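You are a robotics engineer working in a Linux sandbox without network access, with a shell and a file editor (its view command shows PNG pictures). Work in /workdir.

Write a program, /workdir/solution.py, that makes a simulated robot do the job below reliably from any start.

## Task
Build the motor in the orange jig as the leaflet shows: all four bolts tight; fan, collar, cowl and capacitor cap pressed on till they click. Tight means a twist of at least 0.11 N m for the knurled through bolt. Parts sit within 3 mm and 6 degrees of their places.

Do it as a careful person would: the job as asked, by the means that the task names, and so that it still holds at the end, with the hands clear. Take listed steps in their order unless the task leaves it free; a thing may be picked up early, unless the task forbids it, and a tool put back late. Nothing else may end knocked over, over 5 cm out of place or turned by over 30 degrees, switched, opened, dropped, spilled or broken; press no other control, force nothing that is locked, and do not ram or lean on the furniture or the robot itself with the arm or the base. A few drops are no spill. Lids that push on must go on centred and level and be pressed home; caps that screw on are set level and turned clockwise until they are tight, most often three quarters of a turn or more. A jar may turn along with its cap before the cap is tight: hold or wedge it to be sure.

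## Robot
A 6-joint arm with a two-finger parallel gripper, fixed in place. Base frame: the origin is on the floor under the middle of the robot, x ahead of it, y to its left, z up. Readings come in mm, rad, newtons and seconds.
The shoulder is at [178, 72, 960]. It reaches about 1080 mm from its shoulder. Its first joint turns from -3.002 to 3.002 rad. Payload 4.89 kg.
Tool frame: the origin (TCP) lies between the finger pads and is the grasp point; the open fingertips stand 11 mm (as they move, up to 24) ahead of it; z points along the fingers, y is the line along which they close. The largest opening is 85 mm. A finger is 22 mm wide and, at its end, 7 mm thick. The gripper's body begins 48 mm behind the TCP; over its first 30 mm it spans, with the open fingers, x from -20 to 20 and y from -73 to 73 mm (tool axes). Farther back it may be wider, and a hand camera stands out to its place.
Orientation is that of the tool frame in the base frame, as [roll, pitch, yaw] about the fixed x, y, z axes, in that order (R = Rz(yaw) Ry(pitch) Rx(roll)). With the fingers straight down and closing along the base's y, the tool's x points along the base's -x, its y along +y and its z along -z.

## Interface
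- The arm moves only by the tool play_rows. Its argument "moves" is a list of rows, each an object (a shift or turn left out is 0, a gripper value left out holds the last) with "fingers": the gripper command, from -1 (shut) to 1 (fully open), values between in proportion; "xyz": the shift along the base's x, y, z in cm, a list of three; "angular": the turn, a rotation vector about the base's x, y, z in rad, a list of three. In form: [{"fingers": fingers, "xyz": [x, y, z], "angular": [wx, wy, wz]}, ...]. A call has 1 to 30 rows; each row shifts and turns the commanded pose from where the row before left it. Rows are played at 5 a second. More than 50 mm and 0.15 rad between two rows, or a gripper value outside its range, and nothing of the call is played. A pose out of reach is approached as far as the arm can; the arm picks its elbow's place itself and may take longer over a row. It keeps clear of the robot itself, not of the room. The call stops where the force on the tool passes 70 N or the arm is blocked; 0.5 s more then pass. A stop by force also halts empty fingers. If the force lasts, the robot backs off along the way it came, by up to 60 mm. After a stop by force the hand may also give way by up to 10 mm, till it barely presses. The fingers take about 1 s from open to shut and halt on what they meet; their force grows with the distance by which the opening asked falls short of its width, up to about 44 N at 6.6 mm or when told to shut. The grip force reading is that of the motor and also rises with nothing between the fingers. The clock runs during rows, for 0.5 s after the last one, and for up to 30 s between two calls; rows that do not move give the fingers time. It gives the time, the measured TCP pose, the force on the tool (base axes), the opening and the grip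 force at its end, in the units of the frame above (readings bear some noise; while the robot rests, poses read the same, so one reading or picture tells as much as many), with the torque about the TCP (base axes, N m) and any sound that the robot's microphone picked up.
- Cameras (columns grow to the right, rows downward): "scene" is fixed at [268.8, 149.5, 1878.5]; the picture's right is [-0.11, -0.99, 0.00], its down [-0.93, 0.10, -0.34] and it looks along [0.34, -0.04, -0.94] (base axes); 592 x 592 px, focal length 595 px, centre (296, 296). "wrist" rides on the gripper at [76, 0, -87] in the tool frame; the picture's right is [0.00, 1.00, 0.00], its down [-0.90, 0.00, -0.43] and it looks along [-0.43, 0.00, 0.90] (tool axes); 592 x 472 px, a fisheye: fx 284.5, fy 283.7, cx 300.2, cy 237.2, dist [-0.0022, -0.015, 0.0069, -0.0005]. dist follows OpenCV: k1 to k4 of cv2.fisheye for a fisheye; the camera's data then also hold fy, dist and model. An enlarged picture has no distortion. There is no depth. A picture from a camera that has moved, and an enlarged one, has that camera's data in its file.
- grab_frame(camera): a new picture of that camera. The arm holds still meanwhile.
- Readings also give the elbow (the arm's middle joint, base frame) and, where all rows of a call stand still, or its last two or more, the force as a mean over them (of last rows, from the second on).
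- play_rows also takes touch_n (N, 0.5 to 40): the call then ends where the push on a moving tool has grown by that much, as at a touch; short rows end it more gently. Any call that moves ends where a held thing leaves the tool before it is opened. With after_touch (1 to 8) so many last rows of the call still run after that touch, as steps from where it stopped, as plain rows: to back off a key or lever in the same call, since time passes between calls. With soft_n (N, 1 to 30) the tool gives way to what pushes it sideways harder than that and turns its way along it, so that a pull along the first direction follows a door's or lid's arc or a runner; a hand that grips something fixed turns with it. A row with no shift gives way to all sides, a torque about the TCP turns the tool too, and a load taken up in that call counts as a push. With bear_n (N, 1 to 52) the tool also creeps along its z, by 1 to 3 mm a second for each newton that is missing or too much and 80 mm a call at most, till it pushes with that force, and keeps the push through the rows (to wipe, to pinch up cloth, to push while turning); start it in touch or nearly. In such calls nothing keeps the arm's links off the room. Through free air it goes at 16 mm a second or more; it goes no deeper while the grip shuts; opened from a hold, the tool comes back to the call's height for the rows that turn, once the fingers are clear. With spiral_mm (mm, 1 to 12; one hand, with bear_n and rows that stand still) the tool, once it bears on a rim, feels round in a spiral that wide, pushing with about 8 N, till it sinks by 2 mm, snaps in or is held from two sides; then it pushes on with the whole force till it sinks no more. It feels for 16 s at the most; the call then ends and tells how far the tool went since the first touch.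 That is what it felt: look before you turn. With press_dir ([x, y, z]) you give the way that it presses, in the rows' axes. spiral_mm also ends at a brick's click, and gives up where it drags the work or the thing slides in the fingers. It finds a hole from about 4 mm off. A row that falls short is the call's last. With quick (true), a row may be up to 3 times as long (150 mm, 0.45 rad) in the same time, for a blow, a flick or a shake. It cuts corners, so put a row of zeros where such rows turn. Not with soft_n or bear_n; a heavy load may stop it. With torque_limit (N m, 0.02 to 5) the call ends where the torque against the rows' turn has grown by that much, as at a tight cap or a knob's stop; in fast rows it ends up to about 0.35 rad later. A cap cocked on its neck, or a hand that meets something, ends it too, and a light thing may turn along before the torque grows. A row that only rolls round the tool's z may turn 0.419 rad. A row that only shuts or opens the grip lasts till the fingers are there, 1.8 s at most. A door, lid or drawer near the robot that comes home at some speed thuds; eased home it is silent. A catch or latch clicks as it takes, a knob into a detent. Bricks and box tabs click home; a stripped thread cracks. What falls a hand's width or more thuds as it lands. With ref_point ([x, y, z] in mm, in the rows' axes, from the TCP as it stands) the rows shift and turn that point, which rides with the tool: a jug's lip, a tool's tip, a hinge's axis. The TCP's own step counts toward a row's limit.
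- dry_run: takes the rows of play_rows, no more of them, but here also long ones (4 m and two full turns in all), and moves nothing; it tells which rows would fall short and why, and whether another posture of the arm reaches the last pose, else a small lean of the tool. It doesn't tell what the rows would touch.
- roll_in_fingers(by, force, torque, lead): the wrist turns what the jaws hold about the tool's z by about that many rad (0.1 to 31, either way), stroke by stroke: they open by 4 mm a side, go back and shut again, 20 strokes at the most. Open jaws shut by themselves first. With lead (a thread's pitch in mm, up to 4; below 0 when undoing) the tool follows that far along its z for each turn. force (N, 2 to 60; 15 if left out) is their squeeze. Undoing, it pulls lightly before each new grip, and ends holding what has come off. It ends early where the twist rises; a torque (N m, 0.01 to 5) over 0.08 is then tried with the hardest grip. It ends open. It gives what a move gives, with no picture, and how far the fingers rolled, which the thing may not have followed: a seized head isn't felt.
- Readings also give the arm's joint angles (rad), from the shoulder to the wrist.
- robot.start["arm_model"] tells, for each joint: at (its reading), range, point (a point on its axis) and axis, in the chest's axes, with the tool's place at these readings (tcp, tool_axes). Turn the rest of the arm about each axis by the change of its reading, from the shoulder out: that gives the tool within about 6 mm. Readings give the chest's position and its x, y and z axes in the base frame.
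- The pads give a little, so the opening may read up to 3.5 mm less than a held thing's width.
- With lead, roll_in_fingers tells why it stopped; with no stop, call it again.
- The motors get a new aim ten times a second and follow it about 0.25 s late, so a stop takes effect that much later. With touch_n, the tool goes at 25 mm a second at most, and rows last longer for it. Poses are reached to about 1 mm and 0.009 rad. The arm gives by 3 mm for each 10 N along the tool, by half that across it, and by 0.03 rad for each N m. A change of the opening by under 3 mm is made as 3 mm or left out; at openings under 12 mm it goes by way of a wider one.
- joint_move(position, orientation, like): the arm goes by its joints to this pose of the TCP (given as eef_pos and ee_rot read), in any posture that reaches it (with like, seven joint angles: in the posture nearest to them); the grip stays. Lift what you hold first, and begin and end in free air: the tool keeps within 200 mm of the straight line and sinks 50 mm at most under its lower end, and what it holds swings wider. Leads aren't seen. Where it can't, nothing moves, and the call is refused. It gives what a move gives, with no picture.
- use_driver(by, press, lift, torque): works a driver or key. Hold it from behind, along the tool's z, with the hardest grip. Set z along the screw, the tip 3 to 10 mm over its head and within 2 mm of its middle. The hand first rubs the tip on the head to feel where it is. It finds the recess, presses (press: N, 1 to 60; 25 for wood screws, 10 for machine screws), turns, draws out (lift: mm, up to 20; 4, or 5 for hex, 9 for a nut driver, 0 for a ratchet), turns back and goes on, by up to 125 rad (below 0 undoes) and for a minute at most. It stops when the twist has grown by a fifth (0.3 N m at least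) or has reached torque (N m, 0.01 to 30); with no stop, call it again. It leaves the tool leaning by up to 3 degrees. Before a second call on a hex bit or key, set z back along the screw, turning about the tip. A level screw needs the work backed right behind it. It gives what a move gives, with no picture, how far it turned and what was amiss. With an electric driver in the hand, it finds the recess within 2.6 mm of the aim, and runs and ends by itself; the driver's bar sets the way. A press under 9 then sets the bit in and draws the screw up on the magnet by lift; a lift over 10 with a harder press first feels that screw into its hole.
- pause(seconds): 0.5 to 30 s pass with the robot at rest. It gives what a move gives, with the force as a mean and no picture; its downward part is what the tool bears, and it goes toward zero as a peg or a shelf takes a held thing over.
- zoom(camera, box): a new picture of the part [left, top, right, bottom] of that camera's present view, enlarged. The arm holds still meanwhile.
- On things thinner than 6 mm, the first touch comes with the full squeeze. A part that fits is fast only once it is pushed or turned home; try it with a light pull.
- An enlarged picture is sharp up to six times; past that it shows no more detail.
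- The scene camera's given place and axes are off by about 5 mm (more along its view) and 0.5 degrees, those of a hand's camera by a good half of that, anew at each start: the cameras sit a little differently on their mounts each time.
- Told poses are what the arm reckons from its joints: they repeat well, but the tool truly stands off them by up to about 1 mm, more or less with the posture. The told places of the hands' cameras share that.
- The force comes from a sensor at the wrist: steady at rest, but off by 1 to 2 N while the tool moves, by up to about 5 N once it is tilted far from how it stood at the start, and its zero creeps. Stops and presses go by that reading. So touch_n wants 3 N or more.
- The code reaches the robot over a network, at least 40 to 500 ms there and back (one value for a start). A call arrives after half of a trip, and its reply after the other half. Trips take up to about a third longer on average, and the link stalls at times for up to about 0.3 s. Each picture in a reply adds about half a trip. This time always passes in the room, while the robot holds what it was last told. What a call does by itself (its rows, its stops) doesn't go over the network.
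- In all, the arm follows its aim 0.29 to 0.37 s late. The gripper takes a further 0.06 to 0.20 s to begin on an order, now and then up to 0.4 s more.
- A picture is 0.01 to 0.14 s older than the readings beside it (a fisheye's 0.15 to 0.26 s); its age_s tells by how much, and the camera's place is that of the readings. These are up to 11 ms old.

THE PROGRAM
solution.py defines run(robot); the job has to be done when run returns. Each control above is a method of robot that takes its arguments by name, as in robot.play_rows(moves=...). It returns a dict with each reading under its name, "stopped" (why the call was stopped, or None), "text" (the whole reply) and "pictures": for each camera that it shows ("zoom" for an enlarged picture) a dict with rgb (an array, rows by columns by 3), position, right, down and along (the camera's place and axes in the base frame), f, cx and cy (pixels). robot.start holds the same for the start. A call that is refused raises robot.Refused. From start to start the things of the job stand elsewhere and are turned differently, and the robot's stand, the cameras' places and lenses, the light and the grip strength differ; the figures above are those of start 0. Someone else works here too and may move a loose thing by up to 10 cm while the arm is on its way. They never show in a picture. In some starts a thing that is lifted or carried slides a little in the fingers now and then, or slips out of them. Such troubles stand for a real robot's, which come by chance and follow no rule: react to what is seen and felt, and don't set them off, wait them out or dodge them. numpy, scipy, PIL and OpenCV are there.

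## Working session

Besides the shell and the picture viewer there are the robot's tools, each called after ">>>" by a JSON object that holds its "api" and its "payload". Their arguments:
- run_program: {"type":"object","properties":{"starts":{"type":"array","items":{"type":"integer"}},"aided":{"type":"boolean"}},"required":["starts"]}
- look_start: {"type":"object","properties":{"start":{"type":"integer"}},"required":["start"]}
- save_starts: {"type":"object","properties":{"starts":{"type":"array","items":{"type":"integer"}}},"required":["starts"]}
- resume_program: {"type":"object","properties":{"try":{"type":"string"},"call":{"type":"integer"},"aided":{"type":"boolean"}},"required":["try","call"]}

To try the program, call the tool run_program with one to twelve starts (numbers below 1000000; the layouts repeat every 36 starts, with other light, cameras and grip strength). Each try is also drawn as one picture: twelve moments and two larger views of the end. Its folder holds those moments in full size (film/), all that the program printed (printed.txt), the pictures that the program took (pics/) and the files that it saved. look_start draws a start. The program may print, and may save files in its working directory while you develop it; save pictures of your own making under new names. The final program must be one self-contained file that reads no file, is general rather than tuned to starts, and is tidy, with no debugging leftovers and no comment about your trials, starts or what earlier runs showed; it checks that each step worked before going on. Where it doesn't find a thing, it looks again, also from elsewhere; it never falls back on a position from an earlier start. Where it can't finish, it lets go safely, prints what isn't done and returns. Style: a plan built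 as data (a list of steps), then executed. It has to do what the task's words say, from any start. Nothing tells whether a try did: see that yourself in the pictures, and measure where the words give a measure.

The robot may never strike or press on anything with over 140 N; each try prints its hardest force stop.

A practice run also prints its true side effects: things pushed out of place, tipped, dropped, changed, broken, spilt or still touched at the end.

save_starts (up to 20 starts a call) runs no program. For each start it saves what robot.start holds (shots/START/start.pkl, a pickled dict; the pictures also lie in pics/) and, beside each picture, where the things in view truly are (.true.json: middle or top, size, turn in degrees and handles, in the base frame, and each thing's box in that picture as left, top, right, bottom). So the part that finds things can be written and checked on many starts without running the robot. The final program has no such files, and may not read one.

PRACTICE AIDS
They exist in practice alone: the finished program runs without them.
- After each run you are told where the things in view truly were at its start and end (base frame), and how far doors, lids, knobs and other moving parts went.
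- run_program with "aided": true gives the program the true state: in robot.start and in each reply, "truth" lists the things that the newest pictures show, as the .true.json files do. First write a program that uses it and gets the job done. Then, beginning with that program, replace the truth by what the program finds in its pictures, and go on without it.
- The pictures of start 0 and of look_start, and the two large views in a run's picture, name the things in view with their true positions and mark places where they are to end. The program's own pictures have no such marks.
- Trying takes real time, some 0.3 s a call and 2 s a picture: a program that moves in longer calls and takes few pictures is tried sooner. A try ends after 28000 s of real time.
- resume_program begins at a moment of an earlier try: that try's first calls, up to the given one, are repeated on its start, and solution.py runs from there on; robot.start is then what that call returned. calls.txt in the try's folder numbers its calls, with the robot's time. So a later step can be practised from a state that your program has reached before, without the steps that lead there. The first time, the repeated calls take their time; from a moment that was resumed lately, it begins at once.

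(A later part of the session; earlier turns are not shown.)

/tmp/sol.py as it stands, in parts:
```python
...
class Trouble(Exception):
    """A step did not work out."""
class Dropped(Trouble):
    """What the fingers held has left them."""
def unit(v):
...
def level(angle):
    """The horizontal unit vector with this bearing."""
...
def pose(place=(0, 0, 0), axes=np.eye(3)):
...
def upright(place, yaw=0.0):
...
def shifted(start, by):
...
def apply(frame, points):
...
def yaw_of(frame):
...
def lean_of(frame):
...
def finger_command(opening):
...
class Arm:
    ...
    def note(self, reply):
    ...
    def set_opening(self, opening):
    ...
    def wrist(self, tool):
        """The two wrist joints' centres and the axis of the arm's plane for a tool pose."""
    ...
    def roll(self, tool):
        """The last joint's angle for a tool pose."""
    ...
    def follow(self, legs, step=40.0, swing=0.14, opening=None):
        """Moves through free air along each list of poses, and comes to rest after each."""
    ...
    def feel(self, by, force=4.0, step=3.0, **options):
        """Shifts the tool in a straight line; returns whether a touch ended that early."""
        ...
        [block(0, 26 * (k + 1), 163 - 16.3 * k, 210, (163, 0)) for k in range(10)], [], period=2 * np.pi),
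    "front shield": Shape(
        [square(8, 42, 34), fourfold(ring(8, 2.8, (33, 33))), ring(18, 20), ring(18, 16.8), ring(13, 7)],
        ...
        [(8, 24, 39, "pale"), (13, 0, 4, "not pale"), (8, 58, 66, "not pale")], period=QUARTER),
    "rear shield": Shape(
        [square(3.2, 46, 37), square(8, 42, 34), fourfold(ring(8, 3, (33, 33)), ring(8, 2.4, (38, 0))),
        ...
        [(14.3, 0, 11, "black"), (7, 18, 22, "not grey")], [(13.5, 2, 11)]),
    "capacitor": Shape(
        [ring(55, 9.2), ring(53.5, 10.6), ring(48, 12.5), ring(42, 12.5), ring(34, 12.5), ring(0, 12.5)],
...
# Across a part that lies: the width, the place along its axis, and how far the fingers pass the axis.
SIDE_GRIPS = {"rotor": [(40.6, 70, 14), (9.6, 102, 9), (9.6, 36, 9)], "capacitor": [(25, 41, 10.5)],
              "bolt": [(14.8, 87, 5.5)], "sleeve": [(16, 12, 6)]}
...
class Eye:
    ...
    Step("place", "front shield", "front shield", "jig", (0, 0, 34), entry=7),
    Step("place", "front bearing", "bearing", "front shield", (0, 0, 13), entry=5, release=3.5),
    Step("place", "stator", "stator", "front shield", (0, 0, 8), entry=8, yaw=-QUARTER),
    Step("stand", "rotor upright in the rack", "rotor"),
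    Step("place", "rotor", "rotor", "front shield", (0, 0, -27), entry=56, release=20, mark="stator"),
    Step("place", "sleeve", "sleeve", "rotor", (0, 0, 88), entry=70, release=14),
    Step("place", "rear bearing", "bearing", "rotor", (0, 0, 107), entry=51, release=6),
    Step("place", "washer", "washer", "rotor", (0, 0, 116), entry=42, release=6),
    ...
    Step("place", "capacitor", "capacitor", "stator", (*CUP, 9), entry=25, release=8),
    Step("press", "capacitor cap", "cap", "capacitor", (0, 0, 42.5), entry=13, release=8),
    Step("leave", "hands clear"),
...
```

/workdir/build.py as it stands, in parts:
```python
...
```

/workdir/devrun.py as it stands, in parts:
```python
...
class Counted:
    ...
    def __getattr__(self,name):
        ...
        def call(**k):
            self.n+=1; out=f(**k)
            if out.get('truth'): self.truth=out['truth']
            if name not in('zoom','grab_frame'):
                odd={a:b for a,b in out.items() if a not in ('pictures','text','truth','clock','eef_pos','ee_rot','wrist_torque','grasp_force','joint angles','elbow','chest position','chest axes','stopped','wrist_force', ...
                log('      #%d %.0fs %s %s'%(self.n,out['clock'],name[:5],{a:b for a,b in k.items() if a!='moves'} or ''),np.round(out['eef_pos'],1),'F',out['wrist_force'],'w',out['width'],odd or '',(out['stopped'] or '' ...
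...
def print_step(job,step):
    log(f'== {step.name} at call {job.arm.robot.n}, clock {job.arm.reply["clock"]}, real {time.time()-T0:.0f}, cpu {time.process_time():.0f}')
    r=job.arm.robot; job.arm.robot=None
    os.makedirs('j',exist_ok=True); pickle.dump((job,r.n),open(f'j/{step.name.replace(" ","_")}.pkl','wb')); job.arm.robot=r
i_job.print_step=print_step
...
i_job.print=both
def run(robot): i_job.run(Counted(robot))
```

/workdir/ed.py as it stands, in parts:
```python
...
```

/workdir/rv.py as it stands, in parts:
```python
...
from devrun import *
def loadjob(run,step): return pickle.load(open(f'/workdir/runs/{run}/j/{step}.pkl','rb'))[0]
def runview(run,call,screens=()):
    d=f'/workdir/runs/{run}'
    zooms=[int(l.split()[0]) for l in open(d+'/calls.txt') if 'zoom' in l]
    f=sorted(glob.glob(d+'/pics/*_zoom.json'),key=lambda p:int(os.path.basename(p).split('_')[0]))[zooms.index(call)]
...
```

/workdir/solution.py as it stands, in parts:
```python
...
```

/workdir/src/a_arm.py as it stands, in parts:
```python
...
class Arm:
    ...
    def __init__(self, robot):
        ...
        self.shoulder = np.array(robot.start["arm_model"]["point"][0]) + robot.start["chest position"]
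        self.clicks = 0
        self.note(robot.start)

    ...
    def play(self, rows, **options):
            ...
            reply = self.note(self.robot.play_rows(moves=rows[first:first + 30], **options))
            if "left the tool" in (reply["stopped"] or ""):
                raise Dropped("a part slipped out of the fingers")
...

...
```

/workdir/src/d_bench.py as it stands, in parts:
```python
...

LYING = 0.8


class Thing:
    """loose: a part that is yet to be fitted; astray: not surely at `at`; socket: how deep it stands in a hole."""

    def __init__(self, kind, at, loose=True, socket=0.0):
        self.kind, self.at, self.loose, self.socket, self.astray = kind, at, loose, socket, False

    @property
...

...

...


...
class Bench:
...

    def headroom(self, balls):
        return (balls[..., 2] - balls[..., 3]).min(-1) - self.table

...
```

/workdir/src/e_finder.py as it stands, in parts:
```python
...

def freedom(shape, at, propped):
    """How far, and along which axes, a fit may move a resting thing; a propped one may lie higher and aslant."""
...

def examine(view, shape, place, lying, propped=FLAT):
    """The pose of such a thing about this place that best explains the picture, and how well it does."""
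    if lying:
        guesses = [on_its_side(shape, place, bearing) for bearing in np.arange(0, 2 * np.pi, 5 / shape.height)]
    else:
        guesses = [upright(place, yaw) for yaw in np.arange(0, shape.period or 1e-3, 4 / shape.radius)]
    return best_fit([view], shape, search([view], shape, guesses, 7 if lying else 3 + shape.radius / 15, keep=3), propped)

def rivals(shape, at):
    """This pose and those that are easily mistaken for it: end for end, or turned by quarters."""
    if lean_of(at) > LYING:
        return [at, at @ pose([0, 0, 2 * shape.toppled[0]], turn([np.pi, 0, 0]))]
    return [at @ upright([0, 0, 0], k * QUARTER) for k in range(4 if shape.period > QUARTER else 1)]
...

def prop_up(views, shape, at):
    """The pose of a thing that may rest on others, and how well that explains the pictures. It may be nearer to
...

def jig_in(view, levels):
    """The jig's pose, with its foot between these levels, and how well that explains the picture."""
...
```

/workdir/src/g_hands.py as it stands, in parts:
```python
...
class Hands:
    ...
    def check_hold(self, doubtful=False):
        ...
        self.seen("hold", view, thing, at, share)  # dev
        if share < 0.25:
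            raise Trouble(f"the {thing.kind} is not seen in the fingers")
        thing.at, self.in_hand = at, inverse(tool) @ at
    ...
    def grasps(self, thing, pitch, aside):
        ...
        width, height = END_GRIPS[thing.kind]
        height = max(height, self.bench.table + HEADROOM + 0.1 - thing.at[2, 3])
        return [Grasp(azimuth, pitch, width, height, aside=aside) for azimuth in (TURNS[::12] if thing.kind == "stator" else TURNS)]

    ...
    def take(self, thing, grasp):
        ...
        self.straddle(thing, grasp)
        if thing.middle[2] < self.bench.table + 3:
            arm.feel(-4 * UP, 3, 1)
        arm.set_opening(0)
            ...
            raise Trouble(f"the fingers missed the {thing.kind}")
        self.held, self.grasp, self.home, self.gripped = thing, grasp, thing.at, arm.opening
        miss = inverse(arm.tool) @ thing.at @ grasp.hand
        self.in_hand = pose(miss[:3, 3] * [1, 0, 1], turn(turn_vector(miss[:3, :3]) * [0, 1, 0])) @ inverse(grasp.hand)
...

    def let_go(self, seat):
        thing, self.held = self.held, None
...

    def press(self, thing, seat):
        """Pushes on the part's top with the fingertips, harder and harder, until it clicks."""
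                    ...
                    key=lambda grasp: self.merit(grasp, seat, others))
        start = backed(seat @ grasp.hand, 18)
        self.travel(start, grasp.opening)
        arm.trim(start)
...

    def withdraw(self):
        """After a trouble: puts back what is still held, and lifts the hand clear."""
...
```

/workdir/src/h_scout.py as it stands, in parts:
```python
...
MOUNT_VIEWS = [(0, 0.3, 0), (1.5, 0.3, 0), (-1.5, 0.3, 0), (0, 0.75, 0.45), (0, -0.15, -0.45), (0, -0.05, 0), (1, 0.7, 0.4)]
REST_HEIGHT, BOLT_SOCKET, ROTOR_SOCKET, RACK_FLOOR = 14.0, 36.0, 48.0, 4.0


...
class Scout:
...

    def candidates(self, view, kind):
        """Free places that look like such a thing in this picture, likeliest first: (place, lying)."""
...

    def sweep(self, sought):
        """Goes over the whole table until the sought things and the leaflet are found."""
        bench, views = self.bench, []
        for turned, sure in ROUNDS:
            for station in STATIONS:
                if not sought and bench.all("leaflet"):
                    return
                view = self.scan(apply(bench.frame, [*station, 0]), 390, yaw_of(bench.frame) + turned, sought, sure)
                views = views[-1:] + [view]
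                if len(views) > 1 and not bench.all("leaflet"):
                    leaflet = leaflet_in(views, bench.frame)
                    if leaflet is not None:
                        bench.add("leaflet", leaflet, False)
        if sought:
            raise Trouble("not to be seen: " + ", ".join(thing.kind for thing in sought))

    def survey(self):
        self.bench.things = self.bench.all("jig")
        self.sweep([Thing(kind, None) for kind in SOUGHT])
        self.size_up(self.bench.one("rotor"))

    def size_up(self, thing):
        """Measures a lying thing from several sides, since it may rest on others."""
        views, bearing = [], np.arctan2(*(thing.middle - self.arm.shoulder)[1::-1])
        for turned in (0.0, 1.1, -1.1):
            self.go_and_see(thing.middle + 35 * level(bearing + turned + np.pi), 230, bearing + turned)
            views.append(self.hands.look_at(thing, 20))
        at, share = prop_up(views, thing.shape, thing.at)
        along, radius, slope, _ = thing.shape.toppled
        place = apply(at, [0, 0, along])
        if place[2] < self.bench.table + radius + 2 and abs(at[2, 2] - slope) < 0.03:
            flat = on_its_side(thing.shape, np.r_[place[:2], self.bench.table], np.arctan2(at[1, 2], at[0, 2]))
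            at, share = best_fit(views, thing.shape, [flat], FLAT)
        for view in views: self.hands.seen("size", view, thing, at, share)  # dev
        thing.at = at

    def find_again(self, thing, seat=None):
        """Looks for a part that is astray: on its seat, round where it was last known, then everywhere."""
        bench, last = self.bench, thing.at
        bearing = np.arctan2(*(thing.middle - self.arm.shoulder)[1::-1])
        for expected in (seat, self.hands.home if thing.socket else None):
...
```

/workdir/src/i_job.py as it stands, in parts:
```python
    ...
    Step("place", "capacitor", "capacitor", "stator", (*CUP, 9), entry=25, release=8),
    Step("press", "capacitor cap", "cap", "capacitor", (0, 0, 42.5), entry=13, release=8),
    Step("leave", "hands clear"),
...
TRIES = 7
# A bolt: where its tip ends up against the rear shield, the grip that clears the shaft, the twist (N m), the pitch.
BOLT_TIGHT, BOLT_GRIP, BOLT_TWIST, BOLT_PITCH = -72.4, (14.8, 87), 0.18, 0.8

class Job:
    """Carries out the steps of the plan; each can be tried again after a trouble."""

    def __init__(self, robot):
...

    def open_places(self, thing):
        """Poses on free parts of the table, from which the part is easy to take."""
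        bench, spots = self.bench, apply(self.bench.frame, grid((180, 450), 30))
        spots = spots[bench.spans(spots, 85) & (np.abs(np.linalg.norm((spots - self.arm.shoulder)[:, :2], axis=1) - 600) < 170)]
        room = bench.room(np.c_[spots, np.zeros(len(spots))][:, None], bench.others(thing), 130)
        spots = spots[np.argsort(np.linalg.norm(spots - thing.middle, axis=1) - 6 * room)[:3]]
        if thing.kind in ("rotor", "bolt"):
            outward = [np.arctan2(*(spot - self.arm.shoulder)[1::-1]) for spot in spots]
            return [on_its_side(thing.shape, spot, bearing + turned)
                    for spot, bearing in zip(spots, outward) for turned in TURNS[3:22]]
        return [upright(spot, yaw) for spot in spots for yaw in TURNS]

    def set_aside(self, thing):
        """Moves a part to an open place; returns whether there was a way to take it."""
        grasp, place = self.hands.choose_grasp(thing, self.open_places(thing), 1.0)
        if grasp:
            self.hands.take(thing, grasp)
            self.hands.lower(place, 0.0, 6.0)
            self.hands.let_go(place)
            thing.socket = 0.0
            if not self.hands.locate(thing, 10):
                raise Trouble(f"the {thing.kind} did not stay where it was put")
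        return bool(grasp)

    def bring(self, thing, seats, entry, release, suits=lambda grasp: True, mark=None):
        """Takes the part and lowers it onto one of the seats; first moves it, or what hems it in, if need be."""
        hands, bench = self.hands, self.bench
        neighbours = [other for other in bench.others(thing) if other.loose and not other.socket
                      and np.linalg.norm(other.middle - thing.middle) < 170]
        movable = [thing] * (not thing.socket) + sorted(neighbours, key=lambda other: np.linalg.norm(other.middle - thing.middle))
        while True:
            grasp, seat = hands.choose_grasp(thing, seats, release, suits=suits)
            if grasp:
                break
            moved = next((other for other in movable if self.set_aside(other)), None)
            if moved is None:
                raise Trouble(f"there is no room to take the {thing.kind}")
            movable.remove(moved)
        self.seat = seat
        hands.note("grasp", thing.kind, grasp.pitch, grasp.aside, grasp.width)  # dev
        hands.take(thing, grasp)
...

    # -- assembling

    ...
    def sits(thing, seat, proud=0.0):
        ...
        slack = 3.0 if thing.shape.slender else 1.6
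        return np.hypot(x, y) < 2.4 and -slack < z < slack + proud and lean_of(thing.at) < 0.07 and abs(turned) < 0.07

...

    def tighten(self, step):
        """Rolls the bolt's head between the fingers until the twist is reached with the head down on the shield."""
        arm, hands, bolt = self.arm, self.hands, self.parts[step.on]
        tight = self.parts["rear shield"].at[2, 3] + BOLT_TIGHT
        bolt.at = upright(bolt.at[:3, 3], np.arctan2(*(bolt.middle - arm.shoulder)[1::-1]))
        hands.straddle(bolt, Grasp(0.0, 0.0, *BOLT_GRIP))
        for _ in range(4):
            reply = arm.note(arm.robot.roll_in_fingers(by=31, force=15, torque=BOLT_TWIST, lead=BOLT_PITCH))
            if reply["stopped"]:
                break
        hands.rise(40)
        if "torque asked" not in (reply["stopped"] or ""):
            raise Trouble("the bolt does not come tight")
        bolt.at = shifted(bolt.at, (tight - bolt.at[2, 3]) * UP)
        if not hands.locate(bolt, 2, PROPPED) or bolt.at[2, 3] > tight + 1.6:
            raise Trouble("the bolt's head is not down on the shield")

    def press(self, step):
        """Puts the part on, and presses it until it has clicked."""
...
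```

```bash
cd /workdir && python3 - <<'E'
from ed import *
# ---- arm: only a loaded hand can drop something
sub('a','''        self.clicks = 0
''','''        self.clicks, self.loaded = 0, False
''')
sub('a','''if "left the tool" in (reply["stopped"] or ""):''','''if self.loaded and "left the tool" in (reply["stopped"] or ""):''')

# ---- bench
sub('d','''    def headroom(self, balls):''','''    def gap(self, point):
        return self.room(np.r_[point, 0][None], self.things, 50)

    def on_rest(self, thing):
        return any(np.linalg.norm(apply(rest.at, REST_HEIGHT * UP) - thing.middle) < 6 for rest in self.all("rest"))

    def ledges(self, point):
        """The heights over the table of the broad tops round this point."""
        return sorted({round(thing.at[2, 3] - self.table + solid[6]) for thing in self.things
                       for solid in thing.shape.solids if solid[2:4].min() > 17 and thing.kind != "leaflet"
                       and not thing.lying and np.linalg.norm((thing.middle - point)[:2]) < thing.shape.radius + 40})

    def open_spots(self, thing, shoulder):
        """Roomy places on the table, near the thing and within easy reach."""
        spots = apply(self.frame, grid((180, 450), 30))
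        spots = spots[self.spans(spots, 85) & (np.abs(np.linalg.norm((spots - shoulder)[:, :2], axis=1) - 600) < 170)]
        room = self.room(np.c_[spots, np.zeros(len(spots))][:, None], self.others(thing), 130)
        distance = np.linalg.norm(spots - thing.middle, axis=1)
        return spots[np.argsort(np.abs(distance - 150) - 6 * room)[:3]]

    def headroom(self, balls):''')
sub('d','LYING = 0.8\n','LYING = 0.8\nREST_HEIGHT, BOLT_SOCKET, ROTOR_SOCKET, RACK_FLOOR = 14.0, 36.0, 48.0, 4.0\n')
sub('h','REST_HEIGHT, BOLT_SOCKET, ROTOR_SOCKET, RACK_FLOOR = 14.0, 36.0, 48.0, 4.0\n','')

# ---- hands
sub('g','''        if share < 0.25:
            raise''','''        if share < min(0.25, 0.5 * view.edges_of(shape, at)[2]):
            raise''')
sub('g','''        height = max(height, self.bench.table + HEADROOM + 0.1 - thing.at[2, 3])
''','''        height = height if self.bench.on_rest(thing) else max(height, HEADROOM + 0.3)
''')
sub('g','''        if thing.middle[2] < self.bench.table + 3:
''','''        if thing.shape.height < 3 and not self.bench.on_rest(thing):
''')
sub('g','''        self.held, self.grasp, self.home, self.gripped = thing, grasp, thing.at, arm.opening
''','''        self.held, self.grasp, self.home, self.gripped, arm.loaded = thing, grasp, thing.at, arm.opening, True
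''')
between('g','    def let_go','    def press','''    def release(self):
        self.held, self.arm.loaded = None, False
        self.arm.set_opening(self.grasp.opening)

    def let_go(self, seat):
        thing = self.held
        self.release()
        thing.at = seat
        self.arm.follow([[self.within_reach(backed(self.arm.tool, min(self.standoff(thing, self.grasp), 70) + 25))]], step=15)

''')
sub('g','''        start = backed(seat @ grasp.hand, 18)
''','''        if self.merit(grasp, seat, others) < 0:
            raise Trouble(f"there is no room to press the {thing.kind}")
        start = backed(seat @ grasp.hand, 18)
''')
between('g','    def withdraw',None,'''    def put_back(self):
        """Sets the held part down where it came from; failing that, on an open place, by feel alone."""
        arm, thing = self.arm, self.held
        self.rise(20)
        try:
            self.lower(self.home, thing.socket + 30, max(thing.socket - 15, 0) or 45)
        except Dropped:
            raise
        except Trouble:
            at = arm.tool @ self.in_hand
            lowest = apply(at, thing.shape.hull())[:, 2].min()
            spot = self.bench.open_spots(thing, arm.shoulder)[0]
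            self.travel(shifted(arm.tool, spot - [at[0, 3], at[1, 3], lowest - 50]))
            arm.feel(-70 * UP, 6, 4)
        self.let_go(arm.tool @ self.in_hand)

    def withdraw(self):
        """After a trouble: puts back what is still held, and lifts the hand clear."""
        arm, thing = self.arm, self.held
        if thing:
            arm.rest(1.0)
            thing.at, thing.astray = arm.tool @ self.in_hand, True
            if arm.opening > max(self.gripped - 6, 4):
                self.put_back()
            else:
                self.release()
        self.rise(max(self.bench.table + 200 - arm.place[2], 30))
''')

# ---- scout
between('h','    def candidates','    def sweep','''    def candidates(self, view, thing, feet):
        """Poses, at these heights over the table, in which the thing may be in this picture; the likeliest first."""
        shape, bench, found = thing.shape, self.bench, []
        postures = [False] * (not shape.slender) + [True] * (shape.slender or thing.astray and bool(shape.toppled))
        for foot in {0, *feet, REST_HEIGHT * (thing.kind == "washer")}:
            for lying in postures:
                colours = shape.toppled[3] if lying else shape.colours
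                size, top = max(outer for _, _, outer, _ in colours), colours[0][0] * UP
                free = [place for score, place in view.spots(colours, bench.table + foot, np.clip(size / 18, 1, 3), 25)
                        if score > 0.3 and bench.spans(place) and view.shows(place[None] + top, 12)[0]
                        and bench.gap(place + top) > 1 and (foot <= REST_HEIGHT or bench.gap(place) < 3)]
                found += [examine(view, shape, place, lying) for place in free[:2 if thing.kind == "rotor" else 4]]
        return [at for at, share in sorted(found, key=lambda item: -item[1])[:3] if share > 0.3]

    def recognise(self, wide, thing, feet, sure):
        """Looks closely at the thing's candidates. Returns the pose and picture of one that is surely it, or None."""
        shape, best = thing.shape, (sure, None)
        for thing.at in self.candidates(wide, thing, feet):
            close = self.hands.look_at(thing, 30 if thing.kind == "washer" else 12)
            at, share = best_fit([close], shape, search([close], shape, [thing.at], 3), FLAT)
            if 0.25 < share < 0.7 and (thing.lying or thing.astray):
                other, better = prop_up([close], shape, at)
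                if better > share + 0.08:
                    at, share = other, better - 0.04
            self.hands.seen("scan", close, thing, at, share)  # dev
            share += 0.14 * thing.lying
            if share > best[0] and close.edges_of(shape, at)[2] > 0.55:
                best = share, (at, close)
            if best[0] > 0.78:
                break
        return best[1]

    def scan(self, point, height, heading, sought, sure, feet=()):
        """Looks round the point for the sought things, and moves those it recognises to the bench."""
        bench, unsure = self.bench, []
        self.go_and_see(point, height, heading)
        wide = self.eye.look(np.array([point[0], point[1], bench.table]), 0.72 * height)
        for thing in list(sought):
            wide.screens = wide.screens[:1] + bench.screens()
            found = self.recognise(wide, thing, feet, sure)
            if found:
                sought.remove(thing)
                self.enter(thing, *found)
                flat = lean_of(thing.at) < 0.01 and (thing.at[2, 3] < bench.table + 1 or bench.on_rest(thing))
                unsure += [thing] * (thing.kind == "stator" or not flat and thing.loose)
        for thing in unsure:
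            if not self.size_up(thing):
                thing.astray = True
                bench.things.remove(thing)
                sought.append(thing)
        return wide

    def enter(self, thing, at, view):
        """Puts a thing that was found on the bench, with what belongs to it."""
        bench = self.bench
        thing.at, thing.astray, thing.socket, thing.loose = at, False, 0.0, thing.kind != "rack"
        bench.things.append(thing)
        if thing.kind == "rack":
            for slot in RACK_SLOTS:
                bench.add("bolt", at @ pose([*slot, RACK_FLOOR]), True, BOLT_SOCKET)
        if thing.kind == "washer" and abs(at[2, 3] - bench.table - REST_HEIGHT) < 3:
            bench.things = bench.others(*bench.all("rest"))
            view.screens = view.screens[:1] + bench.screens()
            rest, share = examine(view, SHAPES["rest"], np.r_[at[:2, 3], bench.table], False)
            self.hands.seen("rest", view, Thing("rest", rest), rest, share)  # dev
            bench.add("rest", rest, False)

    def size_up(self, thing):
        """Measures a thing from several sides, since it may rest on others or be the other way round.
        Tells whether it is what it seemed to be."""
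        shape, table = thing.shape, self.bench.table
        views, bearing = [], np.arctan2(*(thing.middle - self.arm.shoulder)[1::-1])
        for turned in (0.0, 1.1, -1.1):
            self.go_and_see(thing.middle - 35 * level(bearing + turned), thing.middle[2] - table + 205, bearing + turned)
            views.append(self.hands.look_at(thing, 20))
        at, share = prop_up(views, shape, thing.at)
        flat = laid_flat(shape, at, table)
        if np.linalg.norm(apply(at, shape.hull()) - apply(flat, shape.hull()), axis=1).max() < 3:
            at, share = best_fit(views, shape, [flat], FLAT)
        for view in views: self.hands.seen("size", view, thing, at, share)  # dev
        thing.at = at
        return share > 0.4

''')
between('h','    def sweep',None,'''    def sweep(self, sought):
        """Goes over the whole table until the sought things and the leaflet are found."""
        bench, views = self.bench, []
        for turned, sure in ROUNDS:
            for station in STATIONS:
                if not sought and bench.all("leaflet"):
                    return
                view = self.scan(apply(bench.frame, [*station, 0]), 390, yaw_of(bench.frame) + turned, sought, sure)
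                views = views[-1:] + [view]
                if len(views) > 1 and not bench.all("leaflet"):
                    leaflet = leaflet_in(views, bench.frame)
                    if leaflet is not None:
                        bench.add("leaflet", leaflet, False)
            for thing in sought:
                thing.astray = thing.kind != "rack"
        if sought:
            raise Trouble("not to be seen: " + ", ".join(thing.kind for thing in sought))

    def survey(self):
        self.bench.things = self.bench.all("jig")
        self.sweep([Thing(kind, None) for kind in SOUGHT])

    def find_again(self, thing, seat=None):
        """Looks for a part that is astray: on its seat, round where it was last known, then everywhere."""
        bench, last, middle = self.bench, thing.at, thing.middle
        bearing = np.arctan2(*(middle - self.arm.shoulder)[1::-1])
        for expected in (seat, self.hands.home if thing.socket else None):
            if expected is not None and np.linalg.norm((expected - last)[:2, 3]) < 25:
                thing.at = expected
                self.go_and_see(thing.middle, thing.middle[2] - bench.table + 260, bearing)
                if self.hands.locate(thing, 4, PROPPED):
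                    return
        bench.things.remove(thing)
        sought = [thing]
        try:
            for turned, sure in ROUNDS[:3]:
                if sought:
                    self.scan(middle, 350, bearing + turned, sought, sure, bench.ledges(middle))
            self.sweep(sought)
        finally:
            if sought:
                thing.at = last
                bench.things.append(thing)
''')
sub('e','def examine(view, shape, place, lying, propped=FLAT):','def examine(view, shape, place, lying):')
sub('e','7 if lying else 3 + shape.radius / 15, keep=3), propped)','7 if lying else 3 + shape.radius / 15, keep=3), FLAT)')
sub('e','''def freedom(''','''def laid_flat(shape, at, table):
    """The pose on the bare table that is most like this one."""
    if lean_of(at) < LYING:
        return upright(np.r_[at[:2, 3], table], yaw_of(at))
    return on_its_side(shape, np.r_[apply(at, [0, 0, shape.toppled[0]])[:2], table], np.arctan2(at[1, 2], at[0, 2]))


def freedom(''')
sub('e','''    if lying:
        guesses = [on_its_side(shape, place, bearing) for bearing in np.arange(0, 2 * np.pi, 5 / shape.height)]''','''    if lying:
        guesses = [on_its_side(shape, place, bearing) for bearing in np.arange(0, 2 * np.pi, 6 / shape.height)]''')
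sub('e','''    if lean_of(at) > LYING:
        return [at, at @''','''    if lean_of(at) > LYING and shape.toppled:
        return [at, at @''')

# ---- job
between('i','    def open_places','    # -- assembling','''    def open_places(self, thing):
        """Poses on free parts of the table, from which the part is easy to take."""
        spots = self.bench.open_spots(thing, self.arm.shoulder)
        if thing.lying:
            return [on_its_side(thing.shape, spot, np.arctan2(*(spot - self.arm.shoulder)[1::-1]) + turned)
                    for spot in spots for turned in TURNS[7:18]]
        return [upright(spot, yaw) for spot in spots for yaw in TURNS]

    def set_aside(self, thing, choose):
        """Moves a part to an open place, with a grasp from `choose`; returns whether there was one."""
        grasp, place = choose(thing, self.open_places(thing), 1.0)
        if grasp:
            self.hands.note("aside", thing.kind, grasp.pitch, grasp.width)  # dev
            self.hands.take(thing, grasp)
            self.hands.lower(place, 0.0, 6.0)
            self.hands.let_go(place)
            thing.socket = 0.0
            if not self.hands.locate(thing, 10):
                raise Trouble(f"the {thing.kind} did not stay where it was put")
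        return bool(grasp)

    def make_room(self, thing, seats, release, suits=lambda grasp: True):
        """Chooses a grasp and a seat, and first sets aside the loose parts that would be in the way."""
        hands, bench, ends = self.hands, self.bench, np.array([thing.middle, seats[0][:3, 3]])
        away = {other: np.linalg.norm(ends - other.middle, axis=1).min()
                for other in bench.others(thing) if other.loose and not other.socket}
        near = sorted((other for other in away if away[other] < 220), key=away.get)
        for cleared in [[]] + [[other] for other in near[:5]] + [near]:
            grasp, seat = hands.choose_grasp(thing, seats, release, bench.others(thing, *cleared), suits)
            if grasp and not cleared:
                return grasp, seat
            if grasp and all(self.set_aside(other, hands.choose_grasp) for other in cleared
                             if min(hands.merit(grasp, at, [other]) for at in (thing.at, shifted(seat, release * UP))) < 0):
                return hands.choose_grasp(thing, seats, release, bench.others(thing), suits)
        return None, None

    def bring(self, thing, seats, entry, release, suits=lambda grasp: True, mark=None):
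        """Takes the part and lowers it onto one of the seats, by way of an open place if no grasp suits both."""
        grasp, seat = self.make_room(thing, seats, release, suits)
        if not grasp and not thing.socket and self.set_aside(thing, self.make_room):
            grasp, seat = self.make_room(thing, seats, release, suits)
        if not grasp:
            raise Trouble(f"there is no room to take the {thing.kind}")
        self.seat = seat
        self.hands.note("grasp", thing.kind, grasp.pitch, grasp.aside, grasp.width)  # dev
        self.hands.take(thing, grasp)
        self.hands.lower(seat, entry, release, mark)

''')
sub('i','(0, 0, 42.5), entry=13, release=8','(0, 0, 48), entry=8, release=3.5')
sub('i','''        return np.hypot(x, y) < 2.4 and -slack < z < slack + proud and lean_of(thing.at) < 0.07 and abs(turned) < 0.07''',
'''        level_enough = lean_of(thing.at) < min(0.07, 2 / thing.shape.radius)
        return np.hypot(x, y) < 2.4 and -slack < z < slack + proud and level_enough and abs(turned) < 0.07''')
between('i','    def tighten','    def press','''    def tighten(self, step):
        """Rolls the bolt's head between the fingers until its thread is used up and the twist is reached."""
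        arm, hands, bolt = self.arm, self.hands, self.parts[step.on]
        bolt.at = upright(bolt.at[:3, 3], np.arctan2(*(bolt.middle - arm.shoulder)[1::-1]))
        hands.straddle(bolt, Grasp(0.0, 0.0, *BOLT_GRIP))
        for _ in range(4):
            reply = arm.note(arm.robot.roll_in_fingers(by=31, force=15, torque=BOLT_TWIST, lead=BOLT_PITCH))
            turned = min(reply.get("fingers rolled", 0.0), BOLT_THREAD - bolt.turned)
            bolt.at, bolt.turned = shifted(bolt.at, -BOLT_PITCH * turned / (2 * np.pi) * UP), bolt.turned + turned
            if reply["stopped"]:
                break
        hands.rise(40)
        if "torque asked" not in (reply["stopped"] or ""):
            raise Trouble("the bolt does not come tight")
        if bolt.turned < 0.75 * BOLT_THREAD:
            raise Trouble("the bolt binds before its head is down")

''')
between('i','# A bolt: where','\n\nclass Job','''# A bolt: the grip that clears the shaft, the twist (N m), the thread's pitch and its length (rad).
BOLT_GRIP, BOLT_TWIST, BOLT_PITCH, BOLT_THREAD = (14.8, 87), 0.18, 0.8, 8 * np.pi
''')
sub('d','''    """loose: a part that is yet to be fitted; astray: not surely at `at`; socket: how deep it stands in a hole."""''',
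'''    """loose: a part that is yet to be fitted; astray: not surely at `at`; socket: how deep it stands in a hole;
    turned: how far it has been screwed in."""''')
sub('d','''        self.kind, self.at, self.loose, self.socket, self.astray = kind, at, loose, socket, False
''','''        self.kind, self.at, self.loose, self.socket = kind, at, loose, socket
        self.astray, self.turned = False, 0.0
''')

# ---- dev harness
sub('devrun.py','''            if out.get('truth'): self.truth=out['truth']
''','''            if out.get('truth'):
                self.truth=out['truth']; watch(self,out['truth'])
''')
sub('devrun.py','def run(robot): i_job.run(Counted(robot))','''LAST={}; NOW={}
def watch(robot,truth):
    for t in truth:
        if t['name'] in('ball bearing','knurled through bolt'): continue
        c=np.array(t['centre'],float); old=LAST.get(t['name'])
        job=NOW.get('job'); step=NOW.get('step')
        if old is not None and np.linalg.norm(c-old[0])>4 and job and job.hands and NAMES.get(t['name'])!=step.kind and not(job.hands.held and job.hands.held.kind==NAMES.get(t['name'])):
            log('   ** moved',t['name'],old[0],'(call %d) ->'%old[1],c,'call',robot.n)
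        LAST[t['name']]=c,robot.n
import json,re
m=re.search(r'start(\\d+)',os.getcwd())
CONF=json.load(open('/workdir/faults.json')).get(m.group(1),{}) if m and os.path.exists('/workdir/faults.json') else {}
_travel,_play=Hands.travel,Arm.play
def travel(self,goal,opening=None):
    todo=CONF.get('drop',{}); step=NOW.get('step')
    if self.held and step and step.name in todo and self.held.kind==step.kind:
        share=todo.pop(step.name)
        def play(arm,rows,**o):
            Arm.play=_play; k=max(1,int(share*len(rows))); some=[dict(r) for r in rows[:k+2]]
            some[k-1]['fingers']=finger_command(min(self.gripped+14,85)); arm.loaded=False
            arm.play(some); arm.set_opening(0); arm.loaded=True
            log('   ** dropped on purpose at',(arm.tool@self.in_hand)[:3,3]-self.bench.table*UP)
            raise Dropped('a part slipped out of the fingers')
        Arm.play=play
    _travel(self,goal,opening)
Hands.travel=travel
def run(robot):
    i_job.PLAN[:]=[s for s in i_job.PLAN if not any(re.search(p,s.name) for p in CONF.get('skip',[]))]
    i_job.run(Counted(robot))''')
sub('devrun.py',"    r=job.arm.robot; job.arm.robot=None\n","    NOW.update(job=job,step=step)\n    r=job.arm.robot; job.arm.robot=None\n")
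sub('rv.py',"def loadjob(run,step): return pickle.load(open(f'/workdir/runs/{run}/j/{step}.pkl','rb'))[0]","""def loadjob(run,step):
    job=pickle.load(open(f'/workdir/runs/{run}/j/{step}.pkl','rb'))[0]
    for t in job.bench.things if job.bench else []: t.__dict__.setdefault('turned',0.)
    return job""")
E
cat > t11.py <<'E'
from rv import *
import types
def dry(job):
    H=job.hands
    def aside(thing,choose):
        t=time.process_time(); g,p=choose(thing,job.open_places(thing),1.0)
        print('   aside',thing.kind,g and (g.pitch,g.width),None if g is None else p[:3,3],'%.1fs'%(time.process_time()-t))
        if g: thing.at=p
        return bool(g)
    job.set_aside=aside
    H.take=lambda th,g: print('   take',th.kind,g.pitch,g.width); H.lower=lambda *a:None; H.note=lambda *a:None
for run in ('029_start4','029_start6','029_start13','029_start16','029_start2'):
    job=loadjob(run,'room_in_the_jig'); b=job.bench; r=b.one('rotor'); dry(job); print(run)
    if run[-2:]=='13':
        vs=[runview(run,c,b.screens(r)) for c in (130,132,134)]; v=runview(run,103,b.screens(r))
        p=apply(r.at,[0,0,69]); p[2]=b.table
        at=prop_up([v],r.shape,examine(v,r.shape,p,True)[0])[0]; r.at,s=prop_up(vs,r.shape,at); print(s)
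    t=time.process_time()
    try: job.bring(r,alike(r.shape,b.one('rack').at@pose([0,0,4])),48,25,lambda g:g.width>40 and 0<g.pitch<1)
    except Trouble as e: print(e)
    print('%.1f s'%(time.process_time()-t))
E
python3 t11.py
```

```text
029_start4
   aside rotor (-1.2, 40.6) [731.53 138.79 759.87] 0.4s
there is no room to take the rotor
3.2 s
029_start6
   aside rotor (-1.2, 9.6) [349.17 553.41 759.86] 0.8s
there is no room to take the rotor
3.6 s
029_start13
0.32666666666666666
   aside rotor (-1.2, 9.6) [588.3  380.09 761.3 ] 1.1s
there is no room to take the rotor
4.0 s
029_start16
   aside rotor (1.2, 9.6) [771.39 245.16 759.14] 0.3s
   take rotor 0.785 40.6
1.8 s
029_start2
   take rotor 0.785 40.6
0.1 s
```

```bash
cd /workdir && cat > t12.py <<'E'
from rv import *
job=loadjob('029_start4','rotor_upright_in_the_rack'); b=job.bench; r=b.one('rotor'); H=job.hands; A=job.arm
print(r.at[:3,3],r.at[:3,2], b.one('rack').at[:3,3], b.one('leaflet').at[:3,3],np.degrees(yaw_of(b.one('leaflet').at)))
def why(g,at):
    tool=at@g.hand
    balls=carried(g.balls,[backed(tool,k) for k in (0,15,40,80,115)])
    _,inner,aside=A.wrist(shifted(tool,15*UP))
    return 'tilt %.2f roll %.2f stretch %.0f head %.1f'%(tilt_of(tool),A.roll(tool),np.linalg.norm(inner-127*aside-A.shoulder),b.headroom(balls).min()),[(t.kind,round(b.room(balls,[t],6).min(),1)) for t in b.others(r) if b.room(balls,[t],6).min()<.7]
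gs=[g for g in H.grasps(r,0.785,0) if g.width>40]
for g in gs:
    if tilt_of(r.at@g.hand)<1.0: print(why(g,r.at),H.merit(g,r.at,b.others(r)))
g=max(gs,key=lambda g:H.merit(g,r.at,b.others(r)))
for s in alike(r.shape,b.one('rack').at@pose([0,0,4])): print(why(g,shifted(s,25*UP)))
E
python3 t12.py
```

```text
[731.25 138.7  759.87] [-1.    0.03  0.  ] [672.76 473.05 739.77] [682.07 681.86 739.49] 41.36903712877258
('tilt 0.79 roll -3.09 stretch 365 head 6.3', []) -1.0
('tilt 0.82 roll 3.09 stretch 385 head -1.4', []) -1.0
('tilt 0.91 roll 2.97 stretch 409 head -7.7', []) -1.0
('tilt 0.91 roll -2.85 stretch 350 head -7.7', []) -1.0
('tilt 0.82 roll -2.98 stretch 353 head -1.4', []) -1.0
('tilt 0.79 roll 1.50 stretch 667 head 83.7', [])
('tilt 0.79 roll 1.13 stretch 621 head 83.7', [('stator', np.float64(-8.1))])
('tilt 0.79 roll 0.78 stretch 583 head 83.7', [('stator', np.float64(-8.1))])
('tilt 0.79 roll 0.49 stretch 551 head 83.7', [('stator', np.float64(-6.8))])
('tilt 0.79 roll 0.22 stretch 526 head 83.7', [])
('tilt 0.79 roll -0.02 stretch 511 head 83.7', [])
('tilt 0.79 roll -0.27 stretch 508 head 83.7', [])
('tilt 0.79 roll -0.54 stretch 517 head 83.7', [])
('tilt 0.78 roll -0.85 stretch 538 head 83.7', [])
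('tilt 0.78 roll -1.20 stretch 571 head 83.7', [])
('tilt 0.78 roll -1.58 stretch 615 head 83.7', [])
('tilt 0.78 roll -1.93 stretch 669 head 83.7', [])
('tilt 0.78 roll -2.23 stretch 725 head 83.7', [])
('tilt 0.78 roll -2.47 stretch 776 head 83.7', [])
('tilt 0.78 roll -2.67 stretch 819 head 83.7', [])
('tilt 0.78 roll -2.85 stretch 852 head 83.7', [])
('tilt 0.78 roll -3.00 stretch 874 head 83.7', [])
('tilt 0.78 roll 3.13 stretch 886 head 83.7', [])
('tilt 0.78 roll 2.98 stretch 885 head 83.7', [])
('tilt 0.78 roll 2.82 stretch 873 head 83.7', [])
('tilt 0.79 roll 2.64 stretch 848 head 83.7', [])
('tilt 0.79 roll 2.43 stretch 813 head 83.7', [])
('tilt 0.79 roll 2.17 stretch 768 head 83.7', [])
('tilt 0.79 roll 1.86 stretch 718 head 83.7', [])
```

```bash
cd /workdir && python3 - <<'E'
from ed import *
sub('i','for spot in spots for turned in TURNS[7:18]]','for spot in spots for turned in np.r_[TURNS[5:10], -TURNS[5:10]]]')
E
cat > t12.py <<'E'
from rv import *
run='029_start13'
job=loadjob(run,'room_in_the_jig'); b=job.bench; r=b.one('rotor'); sh=r.shape; truth=np.array([508,583,767])
vs=[runview(run,c,b.screens(r)) for c in (130,132,134)]
def rep(w,at,s): print(w,'%.2f'%s,apply(at,[0,0,sh.height/2])-truth,'%.0f'%np.degrees(lean_of(at)),'%.1f'%np.degrees(np.arctan2(at[1,2],at[0,2])),end=' | ')
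for n in (83,103,128,130,132,134):
    v=runview(run,n,b.screens(r))
    p=apply(r.at,[0,0,69]); p[2]=b.table
    at,s=examine(v,sh,p,True); rep('ex',at,s)
    at,s=prop_up([v],sh,at); rep('single',at,s)
    print()
E
python3 t12.py
```

```text
ex 0.39 [-0.4  -3.89 -5.65] 90 107.0 | single 0.64 [ 1.43 -0.91  1.59] 74 100.8 | 
ex 0.40 [-1.83  2.46 -5.65] 90 104.6 | single 0.52 [ -9.65  21.61 -18.73] 67 99.4 | 
ex 0.33 [ 3.13 -0.89 -5.65] 90 95.4 | single 0.57 [ 0.07 -0.12  1.23] 73 100.5 | 
ex 0.46 [ 2.54  0.51 -5.65] 90 95.8 | single 0.51 [  6.9    2.8  -26.35] 85 97.4 | 
ex 0.38 [-0.4   0.55 -5.65] 90 100.7 | single 0.58 [ 0.6  -0.18  0.35] 74 101.0 | 
ex 0.31 [ 3.77 -1.86 -5.65] 90 93.9 | single 0.51 [ 1.69 -1.62 -2.11] 63 104.8 | 
```

```bash
cd /workdir && python3 - <<'E'
from ed import *
between('e','def prop_up','def jig_in','''def prop_up(views, shape, at, table):
    """The pose of a thing that may rest on others, and how well that explains the pictures. It may be nearer to
    the first picture's camera than `at`, and lean in the ways that this picture hardly shows."""
    lying, hull, found = lean_of(at) > LYING and bool(shape.toppled), shape.hull(), []
    middle = [0, 0, shape.toppled[0] if lying else shape.height]
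    ray = unit(views[0].eye - apply(at, middle))
    ways = np.vstack([np.eye(3)[:2], 2 * ray])
    leans = grid((0.6, 0.3), 0.1, np.array([unit(np.cross(ray, at[:3, 2])), 0.45 * ray])) if lying else grid(0.4, 0.2)
    for best in rivals(shape, at):
        for span, some in ((9, leans), (3, leans[np.linalg.norm(leans, axis=1) < 0.3] / 3)):
            guesses = [nudged(best, np.r_[0, 0, 0, lean], apply(best, middle)) for lean in some]
            guesses = [shifted(guess, ray * max(table + span - apply(guess, hull)[:, 2].min(), 0)) for guess in guesses]
            best, share = best_fit(views, shape, search(views, shape, guesses, span, ways, keep=6), PROPPED)
        found.append((best, share))
    return max(found, key=lambda item: evidence(views, shape, *item))


''')
sub('e','''    if lean_of(at) > LYING and shape.toppled:
        return [at, at @''','''    if lean_of(at) > LYING and shape.toppled:
        return [at, at @''')
sub('h','prop_up([close], shape, at)','prop_up([close], shape, at, self.bench.table)')
sub('h','''        at, share = prop_up(views, shape, thing.at)
''','''        at, share = thing.at, 0.0
        for first in range(3):
            if share < 0.52:
                at, share = max((at, share), prop_up(views[first:] + views[:first], shape, at, table), key=lambda item: item[1])
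''')
E
cat > t12.py <<'E'
from rv import *
run='029_start13'
job=loadjob(run,'room_in_the_jig'); b=job.bench; r=b.one('rotor'); sh=r.shape; truth=np.array([508,583,767])
vs=[runview(run,c,b.screens(r)) for c in (130,132,134)]
def rep(w,at,s): print(w,'%.2f'%s,apply(at,[0,0,sh.height/2])-truth,'%.0f'%np.degrees(lean_of(at)),'%.1f'%np.degrees(np.arctan2(at[1,2],at[0,2])),'%.0fs'%(time.process_time()-t),end=' | ')
for n in (83,103,128,130,132,134):
    v=runview(run,n,b.screens(r)); t=time.process_time()
    p=apply(r.at,[0,0,69]); p[2]=b.table
    at,s=examine(v,sh,p,True); at0=at
    at,s=prop_up([v],sh,at,b.table); rep('single',at,s)
    at,s=prop_up(vs,sh,at0,b.table); rep('multi0',at,s)
    print()
E
python3 t12.py
```

```text
single 0.63 [ 1.16 -0.33  0.16] 73 100.8 5s | multi0 0.56 [0.57 0.04 0.64] 73 100.8 15s | 
single 0.63 [ 1.16 -2.36  1.3 ] 74 100.9 6s | multi0 0.58 [ 1.07 -0.11  0.52] 74 100.7 15s | 
single 0.57 [ 0.12 -0.08  1.08] 73 100.5 5s | multi0 0.57 [ 0.72 -0.06  0.78] 73 100.8 15s | 
single 0.68 [0.43 0.11 0.4 ] 73 100.8 5s | multi0 0.58 [ 0.78 -0.08  0.87] 73 100.8 15s | 
single 0.62 [ 1.04 -0.01  0.81] 73 100.6 5s | multi0 0.56 [0.55 0.06 0.72] 73 100.8 15s | 
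single 0.58 [0.56 0.06 1.09] 73 100.6 5s | multi0 0.58 [ 0.69 -0.06  0.77] 73 100.8 15s | 
```

```bash
cd /workdir && sed -i 's/at=prop_up(\[v\],r.shape,examine(v,r.shape,p,True)\[0\])\[0\]; r.at,s=prop_up(vs,r.shape,at)/at=prop_up([v],r.shape,examine(v,r.shape,p,True)[0],b.table)[0]; r.at,s=prop_up(vs,r.shape,at,b.table)/' t11.py && python3 t11.py; cat > t12.py <<'E'
from rv import *
# stator rivals on recorded single views
for run,calls in (('029_start6',(22,193)),('029_start1',(112,)),('029_start2',(113,))):
    job=loadjob(run,'room_in_the_jig'); b=job.bench; r=b.one('stator'); sh=r.shape
    for n in calls:
        v=runview(run,n,b.screens(r)); 
        print(run,n,[ '%.0f'%evidence([v],sh,*best_fit([v],sh,search([v],sh,[g],3),FLAT)) for g in rivals(sh,r.at)])
E
python3 t12.py
```

```text
029_start4
   aside rotor (-1.2, 40.6) [721.19 104.6  759.87] 0.4s
   take rotor 0.95 40.6
2.0 s
029_start6
   aside rotor (-1.2, 9.6) [521.94 349.73 759.87] 0.8s
   take rotor 0.95 40.6
2.4 s
029_start13
0.5747599451303155
   aside rotor (1.5, 9.6) [469.87 396.09 761.3 ] 1.2s
   take rotor 0.785 40.6
3.0 s
029_start16
   aside rotor (1.2, 9.6) [736.73 236.56 759.14] 0.4s
   take rotor 0.785 40.6
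1.9 s
029_start2
   take rotor 0.785 40.6
0.1 s
029_start6 22 ['133', '133', '180', '133']
029_start6 193 ['136', '134', '207', '132']
029_start1 112 ['137', '137', '139', '190']
029_start2 113 ['123', '165', '128', '122']
```

```bash
cd /workdir && python3 - <<'E'
from ed import *
sub('d','"rotor": [(40.6, 70, 14), (9.6, 102, 9), (9.6, 36, 9)]','"rotor": [(40.6, 70, 14), (40.6, 68, 8), (9.6, 102, 9), (9.6, 36, 9)]')
import json
B=['bolt']
json.dump({
"13":dict(skip=B),
"4":dict(skip=B,drop={"washer":.5,"sleeve":.5}),
"6":dict(skip=B,drop={"rotor upright in the rack":.5,"capacitor":.5}),
"2":dict(skip=B,drop={"rotor":.5,"capacitor cap":.5}),
"8":dict(skip=['tight|fan|collar|cowl|capac'],drop={"bolt 1":.5,"bolt 2":.3,"bolt 3":.7}),
"10":dict(skip=B,drop={"front bearing":.6,"stator":.5,"rear shield":.5,"fan":.5,"collar":.5,"cowl":.5}),
"12":dict(skip=B,drop={"washer":.75,"rear bearing":.7}),
"14":dict(skip=B,drop={"sleeve":.7,"capacitor":.75,"collar":.75}),
"15":dict(skip=B,drop={"front shield":.75,"stator":.75,"fan":.75,"capacitor cap":.75}),
"17":dict(skip=B),"18":dict(skip=B),"19":dict(skip=B)},open('faults.json','w'))
E
python3 -c "import devrun" && python3 build.py /tmp/sol.py && python3 -m pyflakes /tmp/sol.py 2>&1 | head
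```

```text
python3.13: No module named pyflakes
```

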